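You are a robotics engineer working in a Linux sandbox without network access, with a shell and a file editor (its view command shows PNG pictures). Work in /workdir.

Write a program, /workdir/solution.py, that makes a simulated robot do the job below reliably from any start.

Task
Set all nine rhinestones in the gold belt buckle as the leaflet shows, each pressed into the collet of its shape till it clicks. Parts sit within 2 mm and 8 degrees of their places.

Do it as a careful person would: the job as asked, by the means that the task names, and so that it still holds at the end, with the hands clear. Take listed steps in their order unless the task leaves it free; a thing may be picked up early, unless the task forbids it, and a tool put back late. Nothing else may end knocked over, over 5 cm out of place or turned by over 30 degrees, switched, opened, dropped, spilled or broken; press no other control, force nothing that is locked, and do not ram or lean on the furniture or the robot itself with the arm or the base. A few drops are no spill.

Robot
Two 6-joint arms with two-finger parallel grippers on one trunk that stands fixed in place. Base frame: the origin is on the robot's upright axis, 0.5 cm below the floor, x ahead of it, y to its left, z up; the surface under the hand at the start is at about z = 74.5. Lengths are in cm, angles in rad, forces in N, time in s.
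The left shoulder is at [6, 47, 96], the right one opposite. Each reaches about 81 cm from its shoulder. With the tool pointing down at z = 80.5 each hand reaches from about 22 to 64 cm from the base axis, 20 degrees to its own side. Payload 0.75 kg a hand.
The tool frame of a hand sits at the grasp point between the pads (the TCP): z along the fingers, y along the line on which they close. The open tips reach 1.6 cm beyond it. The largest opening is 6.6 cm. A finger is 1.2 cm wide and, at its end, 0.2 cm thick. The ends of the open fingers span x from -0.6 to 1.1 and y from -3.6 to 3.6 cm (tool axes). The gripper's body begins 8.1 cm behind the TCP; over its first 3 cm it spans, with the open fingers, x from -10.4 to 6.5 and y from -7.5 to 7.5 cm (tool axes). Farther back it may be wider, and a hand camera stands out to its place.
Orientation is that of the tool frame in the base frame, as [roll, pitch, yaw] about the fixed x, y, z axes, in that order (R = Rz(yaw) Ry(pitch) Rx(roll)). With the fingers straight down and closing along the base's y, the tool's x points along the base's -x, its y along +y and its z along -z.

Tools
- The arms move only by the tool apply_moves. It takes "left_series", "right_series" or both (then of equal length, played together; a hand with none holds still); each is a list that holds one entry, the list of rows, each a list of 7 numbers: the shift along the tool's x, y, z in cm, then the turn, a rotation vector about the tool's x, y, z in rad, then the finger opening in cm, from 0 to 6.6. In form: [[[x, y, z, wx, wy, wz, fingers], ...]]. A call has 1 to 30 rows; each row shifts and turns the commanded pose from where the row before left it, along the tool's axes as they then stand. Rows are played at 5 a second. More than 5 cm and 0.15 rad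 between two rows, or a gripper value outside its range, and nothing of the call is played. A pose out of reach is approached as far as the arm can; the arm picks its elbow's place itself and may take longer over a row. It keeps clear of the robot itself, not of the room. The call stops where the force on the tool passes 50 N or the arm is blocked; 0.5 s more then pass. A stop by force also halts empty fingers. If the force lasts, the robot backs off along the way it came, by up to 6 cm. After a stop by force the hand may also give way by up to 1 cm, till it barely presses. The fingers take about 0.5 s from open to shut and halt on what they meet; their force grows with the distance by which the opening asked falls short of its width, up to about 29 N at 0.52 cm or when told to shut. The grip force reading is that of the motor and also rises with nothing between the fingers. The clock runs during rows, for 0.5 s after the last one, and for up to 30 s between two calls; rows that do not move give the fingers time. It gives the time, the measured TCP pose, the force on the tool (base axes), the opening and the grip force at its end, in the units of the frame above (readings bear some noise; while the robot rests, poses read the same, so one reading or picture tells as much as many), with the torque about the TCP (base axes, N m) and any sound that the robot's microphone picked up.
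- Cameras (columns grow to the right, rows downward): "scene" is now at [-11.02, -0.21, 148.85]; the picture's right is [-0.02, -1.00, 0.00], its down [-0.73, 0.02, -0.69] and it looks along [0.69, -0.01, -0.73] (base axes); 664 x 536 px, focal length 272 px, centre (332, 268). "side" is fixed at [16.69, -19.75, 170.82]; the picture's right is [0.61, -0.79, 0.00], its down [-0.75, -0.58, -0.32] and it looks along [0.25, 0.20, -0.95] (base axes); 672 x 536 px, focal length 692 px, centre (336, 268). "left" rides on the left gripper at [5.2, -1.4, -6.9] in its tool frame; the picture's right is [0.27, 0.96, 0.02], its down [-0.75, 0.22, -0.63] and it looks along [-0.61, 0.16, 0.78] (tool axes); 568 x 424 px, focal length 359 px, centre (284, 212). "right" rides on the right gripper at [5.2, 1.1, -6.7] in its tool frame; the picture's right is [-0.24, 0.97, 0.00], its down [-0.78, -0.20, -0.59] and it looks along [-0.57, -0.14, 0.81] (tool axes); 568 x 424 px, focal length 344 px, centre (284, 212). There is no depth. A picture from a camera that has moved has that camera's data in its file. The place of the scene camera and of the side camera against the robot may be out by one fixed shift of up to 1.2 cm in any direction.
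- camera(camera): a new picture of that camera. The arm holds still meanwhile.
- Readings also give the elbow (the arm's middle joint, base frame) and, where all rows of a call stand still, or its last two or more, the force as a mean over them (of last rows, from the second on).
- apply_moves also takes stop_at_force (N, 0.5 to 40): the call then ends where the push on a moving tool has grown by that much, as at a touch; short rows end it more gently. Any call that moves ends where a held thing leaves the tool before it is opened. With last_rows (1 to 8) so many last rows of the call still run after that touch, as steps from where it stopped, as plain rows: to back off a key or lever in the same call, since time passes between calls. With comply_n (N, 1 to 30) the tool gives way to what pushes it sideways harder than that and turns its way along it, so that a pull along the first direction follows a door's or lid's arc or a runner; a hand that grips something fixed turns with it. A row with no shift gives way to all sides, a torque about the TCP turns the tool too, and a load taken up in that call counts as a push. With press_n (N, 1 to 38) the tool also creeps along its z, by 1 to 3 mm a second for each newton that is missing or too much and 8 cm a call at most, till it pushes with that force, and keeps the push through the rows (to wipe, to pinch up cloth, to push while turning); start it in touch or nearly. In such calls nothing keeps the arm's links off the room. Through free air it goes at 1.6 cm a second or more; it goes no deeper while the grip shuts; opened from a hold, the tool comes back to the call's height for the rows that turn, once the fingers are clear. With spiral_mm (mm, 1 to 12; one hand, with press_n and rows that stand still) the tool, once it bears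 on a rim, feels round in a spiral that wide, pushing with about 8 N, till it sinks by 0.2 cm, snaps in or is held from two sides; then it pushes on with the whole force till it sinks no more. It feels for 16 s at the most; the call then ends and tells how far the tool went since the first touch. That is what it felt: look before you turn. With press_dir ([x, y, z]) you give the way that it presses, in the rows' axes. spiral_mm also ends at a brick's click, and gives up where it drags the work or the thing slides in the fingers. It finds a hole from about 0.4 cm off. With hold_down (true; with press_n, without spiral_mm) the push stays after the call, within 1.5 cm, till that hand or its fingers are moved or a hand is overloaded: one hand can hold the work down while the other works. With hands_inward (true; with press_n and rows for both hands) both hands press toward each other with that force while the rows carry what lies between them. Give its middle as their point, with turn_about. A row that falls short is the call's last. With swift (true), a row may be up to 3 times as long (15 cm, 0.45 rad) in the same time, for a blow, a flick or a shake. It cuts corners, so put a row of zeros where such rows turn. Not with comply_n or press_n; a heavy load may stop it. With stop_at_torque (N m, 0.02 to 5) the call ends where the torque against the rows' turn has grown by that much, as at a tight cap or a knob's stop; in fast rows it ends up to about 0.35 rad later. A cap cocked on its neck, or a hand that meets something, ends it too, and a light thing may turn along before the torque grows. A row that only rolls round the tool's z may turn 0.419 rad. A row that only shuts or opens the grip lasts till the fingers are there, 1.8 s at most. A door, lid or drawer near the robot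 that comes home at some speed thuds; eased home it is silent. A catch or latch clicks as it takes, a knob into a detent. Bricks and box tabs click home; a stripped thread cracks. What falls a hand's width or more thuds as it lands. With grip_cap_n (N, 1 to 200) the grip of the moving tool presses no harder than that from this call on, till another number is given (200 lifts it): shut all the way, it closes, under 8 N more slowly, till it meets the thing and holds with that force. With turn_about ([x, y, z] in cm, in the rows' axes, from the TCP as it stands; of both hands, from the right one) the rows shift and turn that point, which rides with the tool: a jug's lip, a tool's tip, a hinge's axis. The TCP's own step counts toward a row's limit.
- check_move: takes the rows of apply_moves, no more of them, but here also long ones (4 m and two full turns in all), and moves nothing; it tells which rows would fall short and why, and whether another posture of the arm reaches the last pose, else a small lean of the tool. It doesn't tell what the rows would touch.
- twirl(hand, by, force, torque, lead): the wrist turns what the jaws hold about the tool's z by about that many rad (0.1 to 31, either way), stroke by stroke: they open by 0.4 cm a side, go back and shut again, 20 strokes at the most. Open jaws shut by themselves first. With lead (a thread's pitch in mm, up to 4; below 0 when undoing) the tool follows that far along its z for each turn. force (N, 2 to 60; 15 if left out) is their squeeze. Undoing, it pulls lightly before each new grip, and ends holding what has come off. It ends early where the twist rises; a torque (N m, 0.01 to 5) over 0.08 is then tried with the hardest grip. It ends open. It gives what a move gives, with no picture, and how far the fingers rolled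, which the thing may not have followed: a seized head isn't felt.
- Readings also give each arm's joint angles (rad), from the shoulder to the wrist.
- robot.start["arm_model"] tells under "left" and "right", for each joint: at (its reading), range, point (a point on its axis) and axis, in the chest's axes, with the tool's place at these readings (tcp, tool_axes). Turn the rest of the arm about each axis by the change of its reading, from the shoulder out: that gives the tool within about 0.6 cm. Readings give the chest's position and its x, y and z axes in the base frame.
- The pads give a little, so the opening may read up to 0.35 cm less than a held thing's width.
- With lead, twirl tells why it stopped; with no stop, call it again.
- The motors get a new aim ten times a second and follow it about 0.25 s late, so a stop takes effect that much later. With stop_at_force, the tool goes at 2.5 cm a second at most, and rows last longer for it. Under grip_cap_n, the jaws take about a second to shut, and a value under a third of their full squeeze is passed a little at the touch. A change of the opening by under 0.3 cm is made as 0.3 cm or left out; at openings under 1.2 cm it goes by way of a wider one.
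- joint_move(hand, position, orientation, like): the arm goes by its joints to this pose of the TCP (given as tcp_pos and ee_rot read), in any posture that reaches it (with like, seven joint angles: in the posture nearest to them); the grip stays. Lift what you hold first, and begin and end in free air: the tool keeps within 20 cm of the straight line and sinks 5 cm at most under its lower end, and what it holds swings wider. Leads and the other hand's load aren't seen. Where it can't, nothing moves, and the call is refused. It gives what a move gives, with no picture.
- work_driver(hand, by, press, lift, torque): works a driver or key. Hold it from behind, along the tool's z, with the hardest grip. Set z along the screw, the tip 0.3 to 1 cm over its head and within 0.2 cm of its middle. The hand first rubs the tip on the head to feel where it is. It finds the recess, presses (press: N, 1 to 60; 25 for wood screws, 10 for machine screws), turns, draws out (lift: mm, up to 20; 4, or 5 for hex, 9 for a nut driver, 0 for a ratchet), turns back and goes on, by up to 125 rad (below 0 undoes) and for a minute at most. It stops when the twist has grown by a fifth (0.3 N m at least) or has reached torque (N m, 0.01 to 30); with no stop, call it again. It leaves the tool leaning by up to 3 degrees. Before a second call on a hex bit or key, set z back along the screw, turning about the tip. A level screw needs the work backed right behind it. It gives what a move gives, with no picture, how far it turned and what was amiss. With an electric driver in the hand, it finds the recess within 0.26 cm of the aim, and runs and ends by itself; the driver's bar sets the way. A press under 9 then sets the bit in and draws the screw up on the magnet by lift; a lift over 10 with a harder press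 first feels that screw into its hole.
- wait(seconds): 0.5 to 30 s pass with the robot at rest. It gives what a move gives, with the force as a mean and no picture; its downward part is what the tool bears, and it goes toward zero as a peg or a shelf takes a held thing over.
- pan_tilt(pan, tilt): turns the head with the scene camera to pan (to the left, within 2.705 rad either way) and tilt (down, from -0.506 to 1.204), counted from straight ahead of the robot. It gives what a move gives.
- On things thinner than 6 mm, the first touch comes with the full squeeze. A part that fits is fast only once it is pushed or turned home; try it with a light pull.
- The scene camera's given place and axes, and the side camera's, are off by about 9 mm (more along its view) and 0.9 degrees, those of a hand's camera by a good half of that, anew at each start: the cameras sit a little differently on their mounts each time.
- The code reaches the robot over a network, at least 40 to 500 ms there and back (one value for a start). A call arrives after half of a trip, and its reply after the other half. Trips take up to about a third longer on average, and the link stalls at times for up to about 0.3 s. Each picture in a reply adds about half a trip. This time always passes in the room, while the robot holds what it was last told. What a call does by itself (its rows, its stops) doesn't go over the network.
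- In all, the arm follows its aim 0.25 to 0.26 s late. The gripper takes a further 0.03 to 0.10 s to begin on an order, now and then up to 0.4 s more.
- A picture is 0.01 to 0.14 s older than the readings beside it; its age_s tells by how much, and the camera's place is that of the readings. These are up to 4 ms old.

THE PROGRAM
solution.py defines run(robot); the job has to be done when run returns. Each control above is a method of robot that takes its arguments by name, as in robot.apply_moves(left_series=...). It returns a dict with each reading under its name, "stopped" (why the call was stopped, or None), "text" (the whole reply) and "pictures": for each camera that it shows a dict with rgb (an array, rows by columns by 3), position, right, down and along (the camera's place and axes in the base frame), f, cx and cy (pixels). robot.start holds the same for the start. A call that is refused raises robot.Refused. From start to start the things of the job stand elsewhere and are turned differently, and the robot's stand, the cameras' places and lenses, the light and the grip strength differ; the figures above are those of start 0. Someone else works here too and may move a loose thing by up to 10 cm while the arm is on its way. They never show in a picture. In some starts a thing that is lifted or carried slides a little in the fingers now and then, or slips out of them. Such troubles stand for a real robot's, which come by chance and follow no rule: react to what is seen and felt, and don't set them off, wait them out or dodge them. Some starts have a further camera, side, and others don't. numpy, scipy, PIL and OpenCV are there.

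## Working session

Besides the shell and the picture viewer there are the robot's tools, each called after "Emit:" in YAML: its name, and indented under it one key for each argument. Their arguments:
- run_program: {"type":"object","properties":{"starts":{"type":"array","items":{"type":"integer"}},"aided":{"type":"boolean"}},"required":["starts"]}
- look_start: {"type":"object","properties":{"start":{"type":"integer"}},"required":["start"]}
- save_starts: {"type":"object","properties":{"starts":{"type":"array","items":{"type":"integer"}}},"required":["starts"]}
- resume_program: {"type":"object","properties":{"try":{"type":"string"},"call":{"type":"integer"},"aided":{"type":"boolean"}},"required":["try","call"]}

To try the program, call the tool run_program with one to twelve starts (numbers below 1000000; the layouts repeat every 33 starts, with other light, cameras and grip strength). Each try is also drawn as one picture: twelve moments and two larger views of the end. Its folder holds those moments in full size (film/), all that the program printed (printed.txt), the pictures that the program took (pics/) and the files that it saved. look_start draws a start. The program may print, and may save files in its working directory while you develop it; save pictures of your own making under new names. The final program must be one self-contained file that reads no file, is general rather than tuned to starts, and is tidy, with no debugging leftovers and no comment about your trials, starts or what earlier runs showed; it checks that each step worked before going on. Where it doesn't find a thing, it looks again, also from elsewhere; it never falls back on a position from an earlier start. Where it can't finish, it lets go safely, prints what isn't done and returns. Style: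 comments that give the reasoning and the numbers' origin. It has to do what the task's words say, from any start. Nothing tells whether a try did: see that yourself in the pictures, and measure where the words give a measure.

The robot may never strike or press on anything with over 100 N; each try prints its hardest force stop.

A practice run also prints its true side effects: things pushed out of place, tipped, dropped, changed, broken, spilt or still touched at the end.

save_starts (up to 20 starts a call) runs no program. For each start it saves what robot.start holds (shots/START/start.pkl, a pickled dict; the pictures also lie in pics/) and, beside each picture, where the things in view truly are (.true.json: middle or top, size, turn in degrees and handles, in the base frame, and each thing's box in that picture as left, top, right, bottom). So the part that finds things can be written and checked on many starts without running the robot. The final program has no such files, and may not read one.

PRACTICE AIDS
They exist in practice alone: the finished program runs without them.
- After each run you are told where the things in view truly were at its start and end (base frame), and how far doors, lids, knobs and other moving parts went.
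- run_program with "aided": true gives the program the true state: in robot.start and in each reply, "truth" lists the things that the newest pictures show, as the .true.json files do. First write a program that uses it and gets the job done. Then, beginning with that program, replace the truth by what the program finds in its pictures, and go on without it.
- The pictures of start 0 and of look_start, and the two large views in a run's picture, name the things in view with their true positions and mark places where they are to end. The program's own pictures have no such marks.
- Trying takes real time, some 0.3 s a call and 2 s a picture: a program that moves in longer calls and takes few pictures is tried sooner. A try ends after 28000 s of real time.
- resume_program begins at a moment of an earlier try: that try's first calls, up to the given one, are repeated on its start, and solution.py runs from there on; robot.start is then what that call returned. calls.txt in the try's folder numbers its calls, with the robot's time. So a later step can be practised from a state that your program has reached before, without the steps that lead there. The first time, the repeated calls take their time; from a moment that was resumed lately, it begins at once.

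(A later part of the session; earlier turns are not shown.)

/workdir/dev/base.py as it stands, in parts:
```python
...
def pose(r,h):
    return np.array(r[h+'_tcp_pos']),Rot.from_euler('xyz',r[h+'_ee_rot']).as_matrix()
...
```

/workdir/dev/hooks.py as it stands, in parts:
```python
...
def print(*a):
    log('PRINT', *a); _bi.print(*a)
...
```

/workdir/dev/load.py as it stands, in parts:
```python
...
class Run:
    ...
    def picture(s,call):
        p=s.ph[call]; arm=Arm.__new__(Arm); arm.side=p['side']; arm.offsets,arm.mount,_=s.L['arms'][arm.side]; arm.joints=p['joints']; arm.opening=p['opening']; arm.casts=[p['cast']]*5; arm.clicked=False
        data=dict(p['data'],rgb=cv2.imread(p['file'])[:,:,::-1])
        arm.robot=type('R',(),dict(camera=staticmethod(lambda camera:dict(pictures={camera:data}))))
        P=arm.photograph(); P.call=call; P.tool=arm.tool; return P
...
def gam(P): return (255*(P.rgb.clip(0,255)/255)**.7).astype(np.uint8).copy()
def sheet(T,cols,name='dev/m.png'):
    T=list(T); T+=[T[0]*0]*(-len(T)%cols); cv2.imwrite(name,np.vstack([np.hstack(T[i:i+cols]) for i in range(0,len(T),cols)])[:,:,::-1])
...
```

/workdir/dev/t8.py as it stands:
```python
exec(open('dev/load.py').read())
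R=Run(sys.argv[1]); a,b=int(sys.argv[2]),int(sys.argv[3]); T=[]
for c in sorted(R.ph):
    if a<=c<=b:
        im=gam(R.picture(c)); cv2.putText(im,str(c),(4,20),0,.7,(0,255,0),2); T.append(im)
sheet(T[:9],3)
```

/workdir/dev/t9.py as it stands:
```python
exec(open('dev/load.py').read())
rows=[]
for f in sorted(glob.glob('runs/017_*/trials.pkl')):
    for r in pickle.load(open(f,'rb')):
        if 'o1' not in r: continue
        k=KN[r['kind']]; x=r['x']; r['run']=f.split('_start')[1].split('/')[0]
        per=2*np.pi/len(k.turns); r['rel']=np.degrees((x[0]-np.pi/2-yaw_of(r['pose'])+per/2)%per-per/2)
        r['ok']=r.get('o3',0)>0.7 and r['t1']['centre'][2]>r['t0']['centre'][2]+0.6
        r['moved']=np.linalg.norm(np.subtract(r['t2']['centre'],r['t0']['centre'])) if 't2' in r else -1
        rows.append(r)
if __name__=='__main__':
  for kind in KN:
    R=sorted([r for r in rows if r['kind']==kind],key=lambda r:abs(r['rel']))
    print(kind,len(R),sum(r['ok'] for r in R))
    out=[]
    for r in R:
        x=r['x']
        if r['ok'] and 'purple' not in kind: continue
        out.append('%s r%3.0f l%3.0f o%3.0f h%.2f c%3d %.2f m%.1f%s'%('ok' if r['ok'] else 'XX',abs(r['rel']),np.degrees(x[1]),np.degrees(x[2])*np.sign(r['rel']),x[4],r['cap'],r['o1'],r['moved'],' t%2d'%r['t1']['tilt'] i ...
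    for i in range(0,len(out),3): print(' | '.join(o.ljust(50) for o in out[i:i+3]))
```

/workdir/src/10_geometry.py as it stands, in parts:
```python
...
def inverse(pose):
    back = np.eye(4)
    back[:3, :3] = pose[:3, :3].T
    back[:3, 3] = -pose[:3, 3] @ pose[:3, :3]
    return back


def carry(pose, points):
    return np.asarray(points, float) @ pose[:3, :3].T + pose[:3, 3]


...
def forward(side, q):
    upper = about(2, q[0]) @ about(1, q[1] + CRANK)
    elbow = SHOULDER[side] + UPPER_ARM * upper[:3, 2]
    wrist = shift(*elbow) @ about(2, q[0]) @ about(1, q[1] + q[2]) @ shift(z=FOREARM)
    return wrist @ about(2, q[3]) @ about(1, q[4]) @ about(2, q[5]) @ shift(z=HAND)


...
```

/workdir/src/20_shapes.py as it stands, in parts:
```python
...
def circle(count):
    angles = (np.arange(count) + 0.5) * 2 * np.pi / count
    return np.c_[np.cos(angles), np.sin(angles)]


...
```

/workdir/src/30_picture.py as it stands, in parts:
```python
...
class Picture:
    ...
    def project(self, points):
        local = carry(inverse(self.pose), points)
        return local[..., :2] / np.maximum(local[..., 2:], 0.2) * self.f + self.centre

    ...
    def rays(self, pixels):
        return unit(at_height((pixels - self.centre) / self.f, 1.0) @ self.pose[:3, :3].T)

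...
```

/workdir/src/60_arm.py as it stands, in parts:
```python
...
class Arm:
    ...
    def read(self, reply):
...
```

```bash
cd /workdir && cat > dev/t10.py <<'E'
__name__='x'
exec(open('dev/t9.py').read())
for r in rows:
    x=r['x']; r['up']=x[4]+r['width']*abs(np.sin(x[2])); r['stall']=r['o1']>r['width']+0.2
    if 'force' in (r.get('fail') or '') or 'met s' in (r.get('fail') or ''): print(r['run'],r['call'],r['kind'],np.degrees(x[:3]).round(),r['fail'][:70],r['pose'][:3,3])
G=[r for r in rows if not r['stall'] and 'force' not in (r.get('fail') or '') and not('purple' in r['kind'] and abs(r['rel'])>62)]
for name,key,bins in (('upper',lambda r:r['up'],[0,.4,.5,.6,.7,.8,.9,1,1.1,1.3,3]),('roll',lambda r:abs(np.degrees(r['x'][2])),[0,5,10,15,20,25,35]),('lean',lambda r:np.degrees(r['x'][1]),[-50,-35,-25,0,25,35,50]),('cap',lambda r:r['cap'],[0,5,10,300])):
    print(name,[(a,'%d/%d'%(sum(r['ok'] for r in G if a<=key(r)<b),sum(1 for r in G if a<=key(r)<b))) for a,b in zip(bins,bins[1:])])
for r in G:
    if not r['ok'] and r['up']<0.95: print(r['run'],r['call'],r['kind'],round(r['rel']),np.degrees(r['x'][1:3]).round(),round(r['up'],2),r['cap'],r['o1'],(r.get('fail') or '')[-75:-40])
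P=[r for r in rows if 'purple' in r['kind'] and abs(r['rel'])>58 and not r['stall'] and r['up']<0.85]
print([(round(abs(r['rel'])),round(r['up'],2),round(r['x'][4],2),int(r['ok'])) for r in sorted(P,key=lambda r:abs(r['rel']))])
E
python3 dev/t10.py; grep -h -B6 "passed its limit" runs/017_start{9,12}/log.txt | grep -v TEXT | cut -c1-170 | head -40
```

```text
2 635 pointed purple [202. -38.   7.] a finger met something beside the stone [34.623 -2.58  73.274]
2 670 pointed purple [156. -28.  12.] a finger met something beside the stone [34.653 -2.598 73.264]
upper [(0, '29/29'), (0.4, '22/23'), (0.5, '24/24'), (0.6, '25/25'), (0.7, '11/11'), (0.8, '10/15'), (0.9, '9/10'), (1, '8/13'), (1.1, '13/19'), (1.3, '3/12')]
roll [(0, '39/40'), (5, '34/35'), (10, '34/36'), (15, '14/16'), (20, '16/26'), (25, '17/28')]
lean [(-50, '12/15'), (-35, '23/27'), (-25, '33/36'), (0, '45/55'), (25, '35/39'), (35, '6/9')]
cap [(0, '54/62'), (5, '69/84'), (10, '31/35')]
1 179 round pink -1 [-38.  26.] 0.92 7.0 0.0 
1 473 round pink -12 [ 25. -17.] 0.84 3.0 0.0 
1 658 oblong red -88 [18. -9.] 0.88 3.0 2.73 ): the held thing left the tool; th
1 714 pointed purple -17 [-28. -27.] 0.87 7.0 1.32 ): the held thing left the tool; th
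1 843 pointed purple 26 [ 27. -23.] 0.88 3.0 1.4 ): the held thing left the tool; th
12 789 oblong red 35 [-20.   2.] 0.46 7.0 2.89 ): the held thing left the tool; th
5 360 pointed purple 25 [ 30. -23.] 0.9 200.0 1.22 ): the held thing left the tool; th
[(59, np.float64(0.38), 0.27, 1), (59, np.float64(0.79), 0.32, 1), (63, np.float64(0.42), 0.28, 1), (63, np.float64(0.42), 0.32, 1), (65, np.float64(0.64), 0.36, 0), (66, np.float64(0.73), 0.4, 0), (66, np.float64(0.29), 0.2, 1), (67, np.float64(0.61), 0.22, 1), (68, np.float64(0.55), 0.42, 0), (70, np.float64(0.53), 0.31, 1), (73, np.float64(0.35), 0.2, 1), (76, np.float64(0.37), 0.28, 1), (78, np.float64(0.51), 0.18, 1), (79, np.float64(0.81), 0.38, 1), (82, np.float64(0.59), 0.25, 1), (85, np.float64(0.37), 0.34, 1), (86, np.float64(0.54), 0.39, 1), (87, np.float64(0.46), 0.19, 1), (88, np.float64(0.43), 0.16, 1), (90, np.float64(0.52), 0.38, 1)]
[763]   settle 2 [-0.033 -0.    -0.233] [ 3.  3. -4.  4.  4.  0.]
[764]   settle 3 [ 0.025 -0.044  0.207] [ 5. -4. -2.  2.  2.  9.]
[765]   settle 4 [-0.064  0.121 -0.226] [ 5.  1.  1. 17.  2. -3.]
[766]   settle 5 [ 0.055 -0.106  0.181] [ 1. -0. -5. -0. 12.  2.]
[767] before pointed purple [35.51 11.85 73.75] tilt 89.1 misfit 0.484 | err [ 0.41  0.25 -0.05] -4.7 true tilt 90
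[768]   settle 0 [ 0.183 -0.281  1.552] [ 2.  2. -4.  1.  8.  2.]
[771] PRINT the left arm stopped: stopped in row 5 (left hand): the force on the tool passed its limit at 60 N (the readings are from after the stop); the commanded pose 
--
[800]   settle 3 [-0.026  0.007  0.195] [ 6.  1. -4.  3. -0. -1.]
[801]   settle 4 [ 0.018 -0.017  0.215] [ 7.  6. -7.  3. -2. -1.]
[802]   settle 5 [ 0.032 -0.074  0.218] [  9.  10.  -7.  13.  -5. -11.]
[806] PRINT the left arm stopped: stopped in row 5 (left hand): the force on the tool passed its limit at 66 N (the readings are from after the stop); the commanded pose 
--
[818]   settle 3 [ 0.028 -0.288  0.607] [  7.  25.  -9.   7. -23.   2.]
[819]   settle 4 [ 0.023 -0.269  0.59 ] [  8.  25. -15. -20. -17.  25.]
[820]   settle 5 [ 0.119 -0.351  0.635] [ 10.  25. -13.   9. -19.  -3.]
[821] before pointed purple [35.6  11.78 73.71] tilt 88.0 misfit 0.325 | err [ 0.5   0.18 -0.09] -10.6 true tilt 90
[824] PRINT the left arm stopped: stopped in row 2 (left hand): the force on the tool passed its limit at 54 N (the readings are from after the stop); the commanded pose 
--
[849]   settle 0 [ 0.205 -0.529 -1.074] [ -5.  23. -11. -13.  -9.  12.]
[850]   settle 1 [-0.002 -0.059 -0.175] [ 0. -1. -3.  3.  4. -2.]
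[851]   settle 2 [ 0.059  0.066 -0.001] [  1.  -5.  -4. -11.   5.  10.]
[853]   settle 0 [0.136 0.019 0.381] [  1.  -5.  -4. -11.   5.  10.]
[854]   settle 1 [-0.16   0.01   0.369] [  5.   4.  -2.  15.   1. -13.]
[855]   settle 2 [0.08  0.034 0.327] [  5.  14. -10.   9.  -5.  -6.]
```

```bash
cd /workdir && awk -F'[][]' '$2>=745 && $2<=826' runs/017_start9/log.txt | grep -vE "calibrated|noted|lying|TEXT" | sed 's/array//g; s/np.float64//g; s/  */ /g' | cut -c1-250 | head -50;  awk -F'[][]' '$2>=840' runs/017_start12/log.txt | grep -vE "calibrated|noted|lying" | sed 's/array//g; s/np.float64//g; s/  */ /g' | cut -c1-250 | head -30; rm dev/m.png; python3 dev/t8.py 017_start9 750 826
```

```text
[745] settle 0 [ 0.046 -0.079 0.133] [-0. 3. -3. 5. -1. -1.]
[746] settle 1 [-0.104 -0.043 0.137] [ 1. 6. -2. 4. -2. 1.]
[747] settle 2 [ 0.035 -0.018 0.119] [ 4. 9. -5. 1. -2. -2.]
[748] gripped 1.42 1.601 [ 0.173 -0.17 -0.052] [-1.3 1.05 3.66] [-1.002 1.023 1.069 0.164 1.626 -0.648]
[755] TRIAL round pink [-18. 23. -26.] 0.2 7.0 5.5 1.42 1.42 None
[759] measure pointed purple [35.57 11.81 73.76] tilt 89.1 misfit 0.136 | err [ 0.47 0.21 -0.04] -5.6 true tilt 90
[759] relay left [((5.1), ([ 2.94, -0.78, 0.06, 0.19, 0.12, 0.84])), ((5.1), ([ 2.93, -0.79, 0.04, 0.18, 0.13, 0.82])), ((5.1), ([ 2.93, -0.78, 0.05, 0.19, 0.12, 0.82])), ((5.1), ([ 2.94, -0.78, 0.05, 0.19, 0.12, 0.9 ]))]
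[759] relay right [((8.9), ([ 2.74, -0.7 , -0.56, 0.09, 0.19, 0.81])), ((8.4), ([ 2.69, -0.66, -0.65, 0.05, 0.13, 0.88])), ((8.7), ([ 3.02, -0.74, -0.29, 0.06, 0.14, 0.9 ])), ((14.1), ([ 4.08, -0.63, 0.09, 0.07, 0.1 , 0.86]))]
[759] RELAY 5.107
[761] settle 0 [-0.297 0.134 -0.697] [ 4. 8. -2. 2. -6. 0.]
[762] settle 1 [0.007 0.008 0.203] [ 1. -1. -1. 6. 10. -1.]
[763] settle 2 [-0.033 -0. -0.233] [ 3. 3. -4. 4. 4. 0.]
[764] settle 3 [ 0.025 -0.044 0.207] [ 5. -4. -2. 2. 2. 9.]
[765] settle 4 [-0.064 0.121 -0.226] [ 5. 1. 1. 17. 2. -3.]
[766] settle 5 [ 0.055 -0.106 0.181] [ 1. -0. -5. -0. 12. 2.]
[767] before pointed purple [35.51 11.85 73.75] tilt 89.1 misfit 0.484 | err [ 0.41 0.25 -0.05] -4.7 true tilt 90
[768] settle 0 [ 0.183 -0.281 1.552] [ 2. 2. -4. 1. 8. 2.]
[771] PRINT the left arm stopped: stopped in row 5 (left hand): the force on the tool passed its limit at 60 N (the readings are from after the stop); the commanded pose is now the measured one
[776] measure oblong red [35.14 5.03 73.68] tilt 0.0 misfit 0.244 | err [ 0.44 0.13 -0.02] 0.0 true tilt 0
[778] settle 0 [ 0.76 0.339 -0.999] [ 14. 25. -7. 20. -23. -11.]
[779] settle 1 [ 0.146 0.089 -0.106] [ 3. 6. -3. 9. -6. 1.]
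[780] settle 2 [ 0.059 -0.038 -0.008] [ 1. 8. -11. 7. 4. 0.]
[781] before oblong red [35.2 5.15 73.68] tilt 0.0 misfit 0.121 | err [ 0.5 0.25 -0.02] -0.4 true tilt 0
[782] settle 0 [ 0.016 -0.088 -0.012] [ 1. 8. -11. 7. 4. 0.]
[783] gripped 1.14 2.689 [ 0.169 -0.145 -0.015] [-0.91 0.69 2.57] [-1.162 1.083 0.914 0.478 1.492 1.953]
[790] TRIAL oblong red [ 7. 17. 28.] 0.42 7.0 5.1 1.14 0.0 None
[794] measure pointed purple [35.53 11.82 73.73] tilt 86.0 misfit 0.337 | err [ 0.43 0.22 -0.07] -19.3 true tilt 90
[794] relay left [((6.8), ([ 3.05, -0.6 , 0.16, 0.13, 0.11, 0.87])), ((6.5), ([ 2.73, -0.79, -0.02, 0.3 , 0.11, 0.72])), ((6.8), ([ 3.05, -0.6 , 0.15, 0.13, 0.11, 0.87])), ((6.8), ([ 3.06, -0.6 , 0.16, 0.11, 0.1 , 0.83]))]
[794] relay right [((8.2), ([ 2.91, -0.69, -0.49, 0.1 , 0.11, 0.84])), ((8.1), ([ 2.65, -0.62, -0.66, 0.06, 0.16, 0.9 ])), ((8.2), ([ 2.93, -0.7 , -0.46, 0.09, 0.1 , 0.9 ])), ((14.2), ([ 3.86, -0.59, -0.03, 0.09, 0.12, 0.81]))]
[794] RELAY 6.539
[797] settle 0 [ 0.088 -0.23 0.21 ] [ 1. 8. -11. 7. 4. 0.]
[798] settle 1 [-0.082 -0.12 -0.487] [ 6. 8. -6. 14. -4. -5.]
[799] settle 2 [-0.022 0.037 0.18 ] [ 0. -1. -1. -3. 13. -0.]
[800] settle 3 [-0.026 0.007 0.195] [ 6. 1. -4. 3. -0. -1.]
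[801] settle 4 [ 0.018 -0.017 0.215] [ 7. 6. -7. 3. -2. -1.]
[802] settle 5 [ 0.032 -0.074 0.218] [ 9. 10. -7. 13. -5. -11.]
[806] PRINT the left arm stopped: stopped in row 5 (left hand): the force on the tool passed its limit at 66 N (the readings are from after the stop); the commanded pose is now the measured one
[812] measure pointed purple [35.54 11.83 73.71] tilt 88.0 misfit 0.251 | err [ 0.44 0.23 -0.09] -10.0 true tilt 90
[812] relay left [((7.5), ([ 3.11, -0.61, 0.25, 0.06, 0.11, 0.89])), ((6.8), ([-0.1 , 0.47, -0.21, -0.14, 0.1 , 0.75])), ((7.5), ([ 3.12, -0.61, 0.25, 0.05, 0.08, 0.83])), ((7.5), ([ 3.11, -0.56, 0.16, 0.07, 0.11, 0.82]))]
[812] relay right [((8.7), ([ 2.86, -0.69, -0.52, 0.11, 0.12, 0.82])), ((8.3), ([ 2.66, -0.64, -0.66, 0.05, 0.15, 0.9 ])), ((8.6), ([ 2.87, -0.69, -0.51, 0.12, 0.14, 0.87])), ((14.3), ([ 3.96, -0.62, 0.01, 0.02, 0.14, 0.76]))]
[812] RELAY 6.827
[815] settle 0 [0.29 0.016 0.744] [ 11. 14. -9. 10. -11. -5.]
[816] settle 1 [ 0.306 -0.129 0.748] [ 8. 25. -11. 17. -17. -10.]
[817] settle 2 [ 0.221 -0.286 0.695] [ 7. 25. -12. -1. -21. 7.]
[818] settle 3 [ 0.028 -0.288 0.607] [ 7. 25. -9. 7. -23. 2.]
[819] settle 4 [ 0.023 -0.269 0.59 ] [ 8. 25. -15. -20. -17. 25.]
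[820] settle 5 [ 0.119 -0.351 0.635] [ 10. 25. -13. 9. -19. -3.]
[821] before pointed purple [35.6 11.78 73.71] tilt 88.0 misfit 0.325 | err [ 0.5 0.18 -0.09] -10.6 true tilt 90
[824] PRINT the left arm stopped: stopped in row 2 (left hand): the force on the tool passed its limit at 54 N (the readings are from after the stop); the commanded pose is now the measured one
[842] PRINT the pointed purple stone isn't where it was
[846] measure pointed purple [ 33.24 -14.71 74.92] tilt 54.0 misfit 0.454 | err [-0.06 -0.21 0.12] 2.9 true tilt 129
[846] relay left [((16.9), ([ 2.09, -0.57, -0.6 , 0.16, 0.35, 0.85])), ((14.1), ([ 1.99, -0.42, -0.39, 0.44, 0.21, 0.57])), ((17.0), ([ 1.99, -0.5 , -0.6 , 0.11, 0.4 , 0.78])), ((13.8), ([ 1.88, -0.38, -0.38, 0.41, 0.11, 0.46]))]
[846] relay right [((5.4), ([ 5.82, -0.19, 0.6 , 0. , 0.17, 0.89])), ((5.4), ([ 2.65, 0.2 , -0.59, 0.01, 0.18, 0.9 ])), ((5.4), ([ 5.83, -0.18, 0.6 , 0. , 0.18, 0.9 ])), ((5.9), ([ 2.59, -0.37, -0.58, 0.01, 0.17, 0.9 ]))]
[846] RELAY 5.431
[849] settle 0 [ 0.205 -0.529 -1.074] [ -5. 23. -11. -13. -9. 12.]
[850] settle 1 [-0.002 -0.059 -0.175] [ 0. -1. -3. 3. 4. -2.]
[851] settle 2 [ 0.059 0.066 -0.001] [ 1. -5. -4. -11. 5. 10.]
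[853] settle 0 [0.136 0.019 0.381] [ 1. -5. -4. -11. 5. 10.]
[854] settle 1 [-0.16 0.01 0.369] [ 5. 4. -2. 15. 1. -13.]
[855] settle 2 [0.08 0.034 0.327] [ 5. 14. -10. 9. -5. -6.]
[856] TEXT stops so far: 1, the hardest at 54 N | stopped in row 1 (right hand): the force on the tool passed its limit at 54 N (the readings are from after the stop); the commanded pose is now the measured one
[856] gripped 2.94 2.462 [-0.056 -0.138 0.23 ] [-17.28 -23.11 33.73] [0.681 0.48 2.221 1.629 0.407 2.693]
[857] TEXT stops so far: 1, the hardest at 54 N
[857] PRINT the stone slipped out of the fingers
[858] TEXT stops so far: 1, the hardest at 54 N
[859] TEXT stops so far: 1, the hardest at 54 N
[860] TEXT stops so far: 1, the hardest at 54 N
[860] PRINT Not done: 1 of the oblong red stones
[860] PRINT Not done: 2 of the square green stones
[860] PRINT Not done: 2 of the pointed purple stones
[860] PRINT Not done: 4 of the round pink stones
[860] END t 1787.7 cpu 80.269
```

View /workdir/dev/m.png

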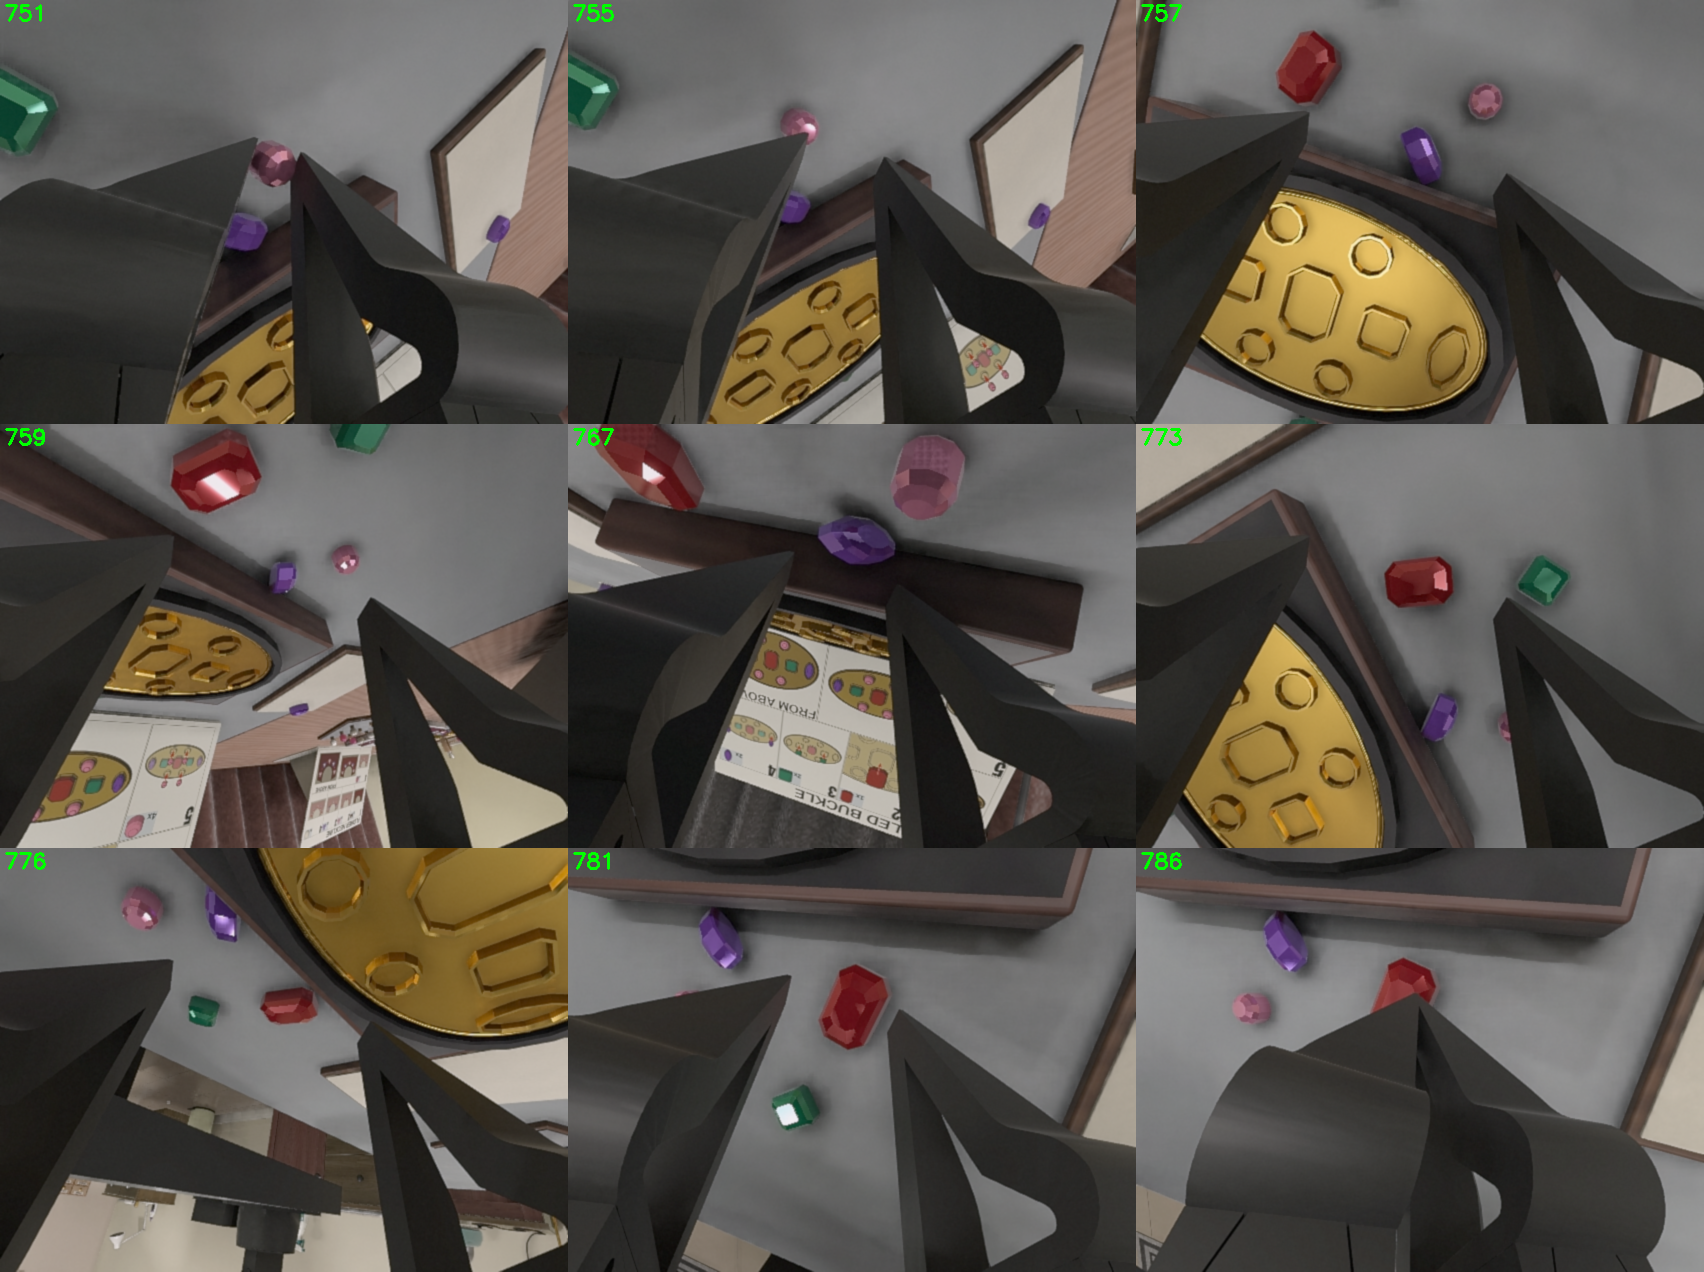

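```bash
cd /workdir && cat > dev/t11.py <<'E'
exec(open('dev/load.py').read())
C=[]
for name in ('017_start9','017_start2','017_start11'):
    R=Run(name)
    for c,p in R.ph.items():
        if c<85: continue
        P=p['pose']; loc=carry(inverse(P),[19,P[1,3],82]); 
        if loc[2]>3: C.append((np.hypot(loc[0],loc[1]*1.4)/loc[2],name,c,R))
C.sort(key=lambda c:c[0]); T=[]
for v,name,c,R in C[:6]:
    P=R.picture(c); im=gam(P); print(name,c,v,P.pose[:3,3])
    for x,z,col in ((19,84,(255,0,0)),(19,R.buckle[2,3]-2.7,(0,255,0))):
        for y in range(-60,61,2):
            if carry(inverse(P.pose),[x,y,z])[2]>1: cv2.circle(im,tuple(P.project([x,y,z]).astype(int).tolist()),2,col,-1)
    cv2.putText(im,name[9:]+' '+str(c),(4,20),0,.7,(0,255,0),2); T.append(im)
sheet(T,3)
E
rm dev/m.png; python3 dev/t11.py
```

```text
017_start11 598 0.5516714546732308 [ 41.134 -11.846  85.01 ]
017_start11 580 0.5653367134208451 [ 35.612  -8.117 102.204]
017_start11 87 0.6037310048649697 [38.434  1.07  83.546]
017_start2 508 0.6185377342787716 [34.079 10.292 81.455]
017_start11 144 0.6188271484637237 [43.208 -8.929 83.907]
017_start11 432 0.6319645767649679 [40.435 -8.99  84.31 ]
```

View /workdir/dev/m.png

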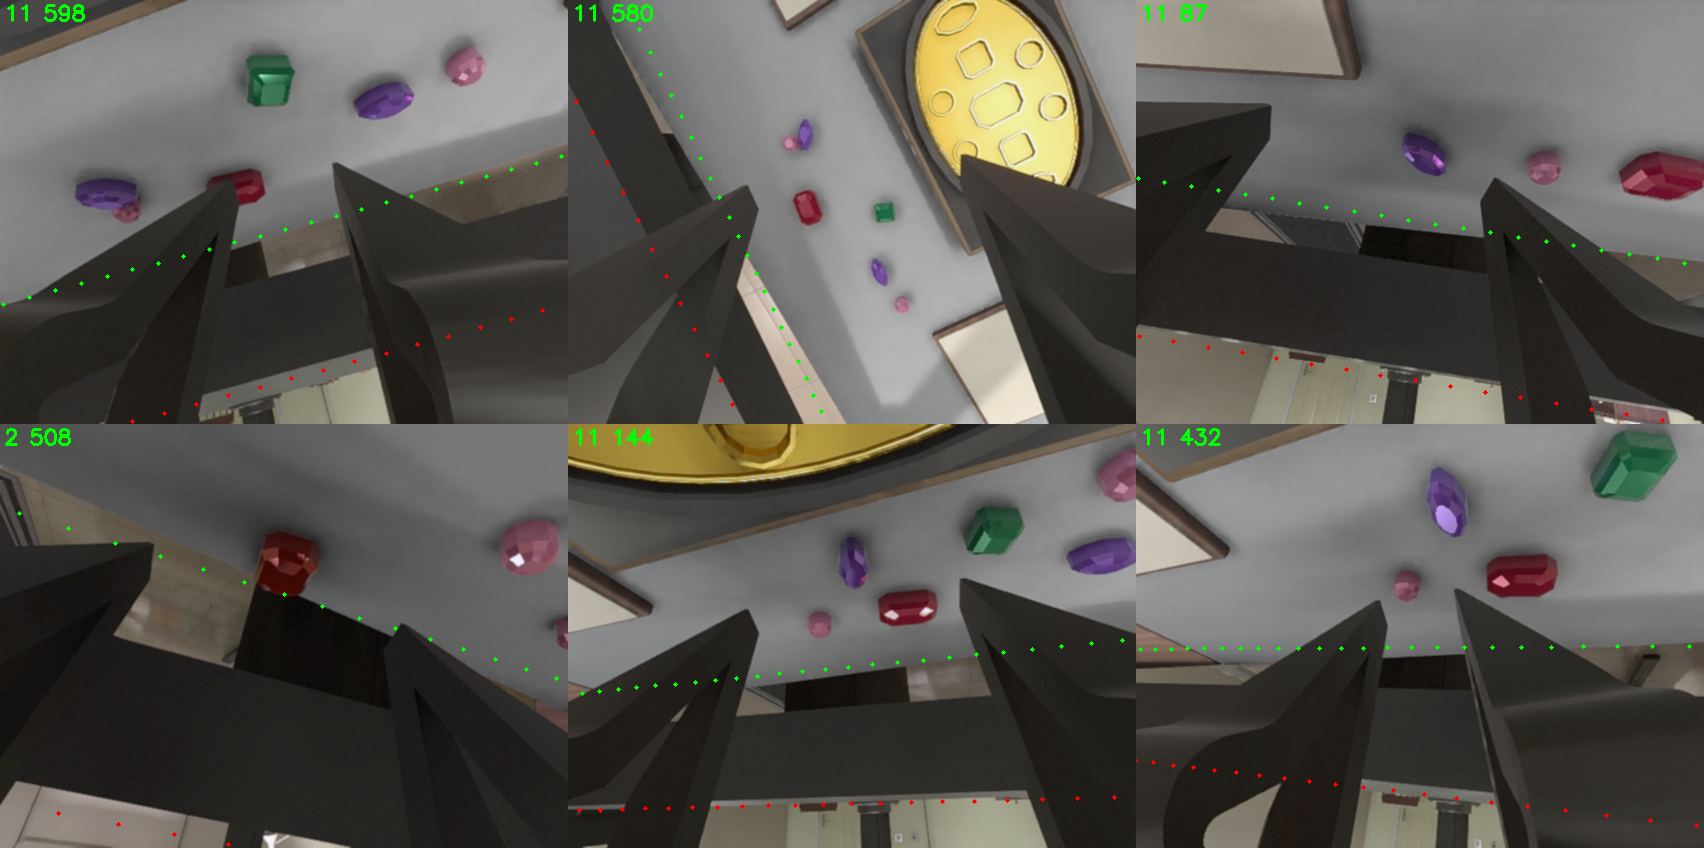

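View /workdir/runs/017_start9/film.png

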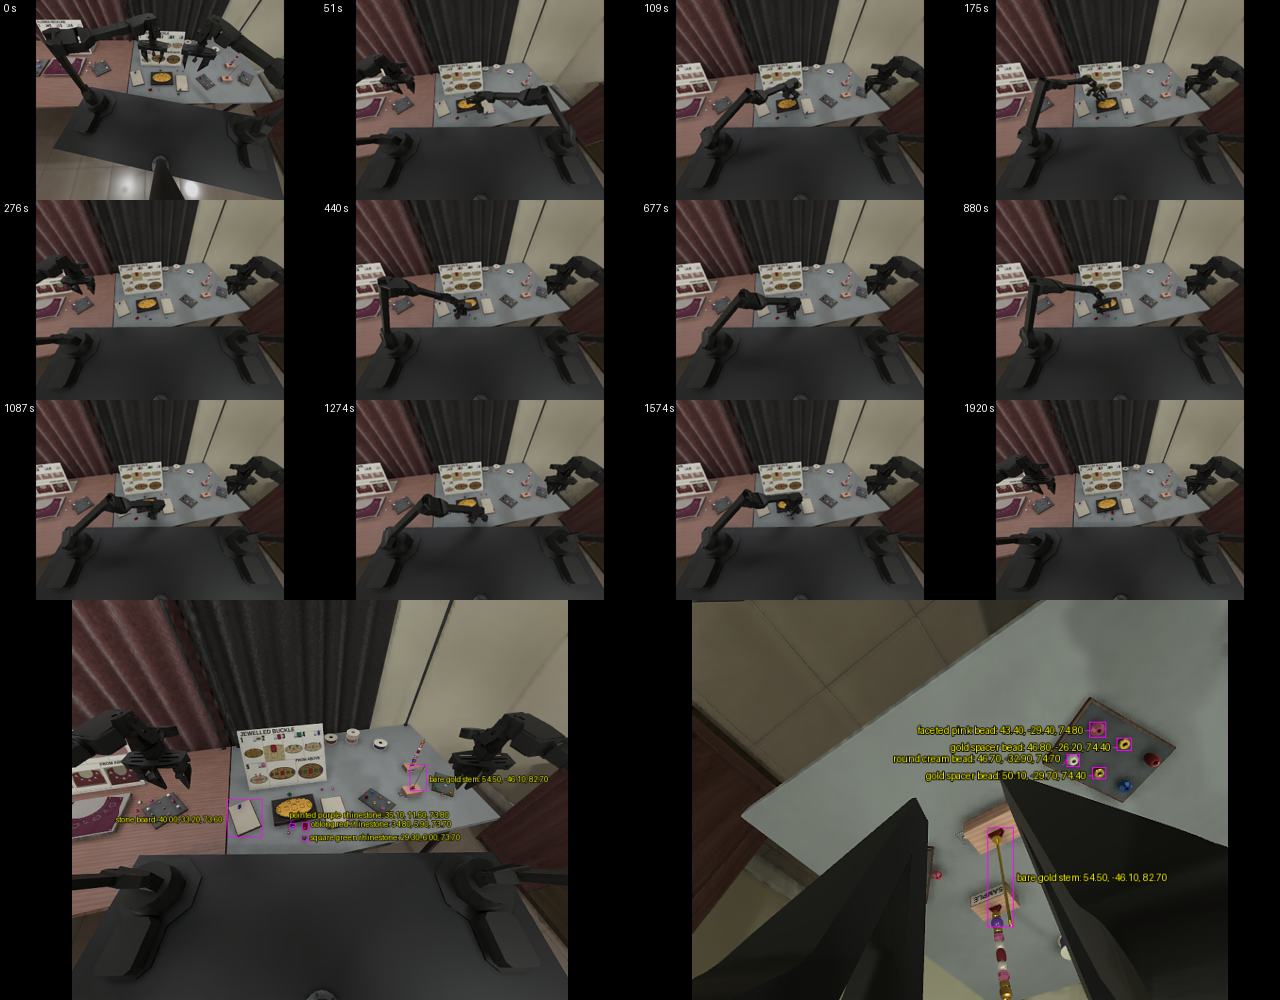

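```bash
cd /workdir && cat > dev/t12.py <<'E'
exec(open('dev/load.py').read())
R=Run('017_start11')
# stand's front top edge from two pictures
def plane(c,px):
    P=R.picture(c); r=P.rays(np.array(px,float)); n=np.cross(r[0],r[1]); return n/np.linalg.norm(n),P.pose[:3,3]
A=[plane(598,[[205,394],[370,349]]),plane(580,[[15,0],[160,230]]),plane(144,[[150,378],[460,365]])]
M=np.array([[n[0],n[2]] for n,o in A]); b=np.array([n@o-n[1]*-10 for n,o in A]); print(np.linalg.lstsq(M,b,rcond=None)[0],[n for n,o in A])
R=Run('017_start9'); off=R.L['arms']['left'][0]
for call,side,ang,q,F in R.L['orders']:
    if call in (766,768,800,801,802,815,816,820):
        T=forward(side,q+off); pts=np.array([[17.5,y,83] for y in np.arange(0,30,3.)])
        print(call,q.round(2),F,'wrist',carry(T,[0,0,-20]).round(1)); print('   ',carry(inverse(T),pts).round(1).tolist())
E
python3 dev/t12.py
```

```text
[24.413 83.732] [array([-0.066, -0.001,  0.998]), array([-0.845, -0.109,  0.523]), array([-0.018, -0.012,  1.   ])]
766 [-1.13  0.59  2.09  1.77  0.59 -2.52] [-4.86  4.63  5.92] wrist [21.3 15.5 90.6]
    [[6.3, -15.5, -14.4], [6.7, -12.6, -15.0], [7.0, -9.6, -15.5], [7.3, -6.7, -16.0], [7.6, -3.8, -16.6], [8.0, -0.8, -17.1], [8.3, 2.1, -17.7], [8.6, 5.0, -18.2], [8.9, 8.0, -18.8], [9.3, 10.9, -19.3]]
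768 [-1.15  0.61  2.08  1.78  0.63 -2.56] [-17.99  17.05  30.93] wrist [20.8 15.1 90.1]
    [[6.1, -15.0, -15.0], [6.3, -12.1, -15.5], [6.6, -9.1, -16.0], [6.9, -6.2, -16.5], [7.1, -3.2, -17.0], [7.4, -0.3, -17.5], [7.6, 2.7, -18.0], [7.9, 5.6, -18.5], [8.2, 8.6, -19.0], [8.4, 11.5, -19.5]]
800 [-1.1   0.57  2.16  2.04  0.53 -2.55] [-9.98  9.57 15.4 ] wrist [21.6 17.5 90.5]
    [[2.9, -17.8, -12.6], [3.7, -15.1, -13.4], [4.6, -12.3, -14.3], [5.5, -9.6, -15.1], [6.4, -6.8, -15.9], [7.2, -4.1, -16.7], [8.1, -1.3, -17.5], [9.0, 1.4, -18.4], [9.8, 4.2, -19.2], [10.7, 6.9, -20.0]]
801 [-1.1   0.57  2.15  2.02  0.54 -2.54] [-12.11  12.    19.21] wrist [21.6 17.4 90.5]
    [[2.9, -17.8, -12.7], [3.8, -15.0, -13.5], [4.6, -12.3, -14.3], [5.5, -9.5, -15.2], [6.4, -6.7, -16.0], [7.2, -4.0, -16.8], [8.1, -1.2, -17.6], [9.0, 1.5, -18.4], [9.9, 4.3, -19.2], [10.7, 7.0, -20.0]]
802 [-1.1   0.58  2.15  2.04  0.54 -2.56] [-15.14  14.13  22.82] wrist [21.6 17.5 90.5]
    [[3.0, -17.8, -12.7], [3.8, -15.0, -13.5], [4.7, -12.3, -14.3], [5.5, -9.5, -15.2], [6.4, -6.7, -16.0], [7.2, -4.0, -16.8], [8.1, -1.2, -17.6], [8.9, 1.5, -18.4], [9.8, 4.3, -19.3], [10.6, 7.0, -20.1]]
815 [-0.99  0.51  2.04  1.14  0.27  1.19] [-19.17  20.01  32.29] wrist [26.4 16.8 94.3]
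    [[-13.4, 14.6, -10.2], [-13.3, 11.7, -10.9], [-13.3, 8.8, -11.6], [-13.2, 5.9, -12.3], [-13.2, 3.0, -13.0], [-13.1, 0.1, -13.7], [-13.1, -2.9, -14.4], [-13.0, -5.8, -15.1], [-12.9, -8.7, -15.8], [-12.9, -11.6, -16.5]]
816 [-0.99  0.51  2.04  1.16  0.27  1.16] [-18.95  20.08  34.11] wrist [26.4 16.7 94.3]
    [[-13.3, 14.6, -10.3], [-13.2, 11.7, -11.0], [-13.2, 8.8, -11.7], [-13.1, 5.9, -12.4], [-13.1, 3.0, -13.1], [-13.1, 0.1, -13.8], [-13.0, -2.9, -14.5], [-13.0, -5.8, -15.2], [-12.9, -8.7, -15.9], [-12.9, -11.6, -16.7]]
820 [-0.99  0.51  2.04  1.14  0.26  1.18] [-19.93  19.62  33.77] wrist [26.3 16.6 94.2]
    [[-13.2, 14.4, -10.2], [-13.1, 11.5, -10.9], [-13.1, 8.6, -11.6], [-13.0, 5.7, -12.3], [-13.0, 2.8, -13.1], [-13.0, -0.1, -13.8], [-12.9, -3.0, -14.5], [-12.9, -5.9, -15.2], [-12.8, -8.8, -16.0], [-12.8, -11.7, -16.7]]
```

```bash
cd /workdir && cat > dev/t13.py <<'E'
exec(open('dev/load.py').read())
R=Run('017_start11'); T=[]
for c in (580,598,87):
    P=R.picture(c); im=(255*(P.rgb.clip(0,255)/255)**.45).astype(np.uint8).copy()
    for x,z,col in ((17,83,(255,0,0)),(19,83,(0,255,0)),(21,83,(0,0,255))):
        for y in range(-60,61,2):
            if carry(inverse(P.pose),[x,y,z])[2]>1: cv2.circle(im,tuple(P.project([x,y,z]).astype(int).tolist()),1,col,-1)
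    T.append(im)
R=Run('017_start9')
C=[]
for c,p in R.ph.items():
    P=p['pose']; loc=carry(inverse(P),[19,16,82])
    if loc[2]>3 and c>85: C.append((np.hypot(loc[0],loc[1]*1.4)/loc[2],c))
for v,c in sorted(C)[:3]:
    P=R.picture(c); im=(255*(P.rgb.clip(0,255)/255)**.45).astype(np.uint8).copy(); print(c,P.pose[:3,3])
    for x,z,col in ((17,83,(255,0,0)),(19,83,(0,255,0)),(21,83,(0,0,255))):
        for y in range(-60,61,2):
            if carry(inverse(P.pose),[x,y,z])[2]>1: cv2.circle(im,tuple(P.project([x,y,z]).astype(int).tolist()),1,col,-1)
    T.append(im)
sheet(T,3)
E
rm dev/m.png; python3 dev/t13.py; grep -E "^ ?(768|80[12]|81[56])\b" runs/017_start9/calls.txt | cut -c1-200
```

```text
351 [38.729 31.167 81.376]
845 [ 35.252   6.812 100.675]
259 [35.706 -3.862 83.821]
768 1707.9 s apply_moves
801 1795.9 s apply_moves
802 1798.4 s apply_moves
815 1834.7 s apply_moves
816 1837.2 s apply_moves
```

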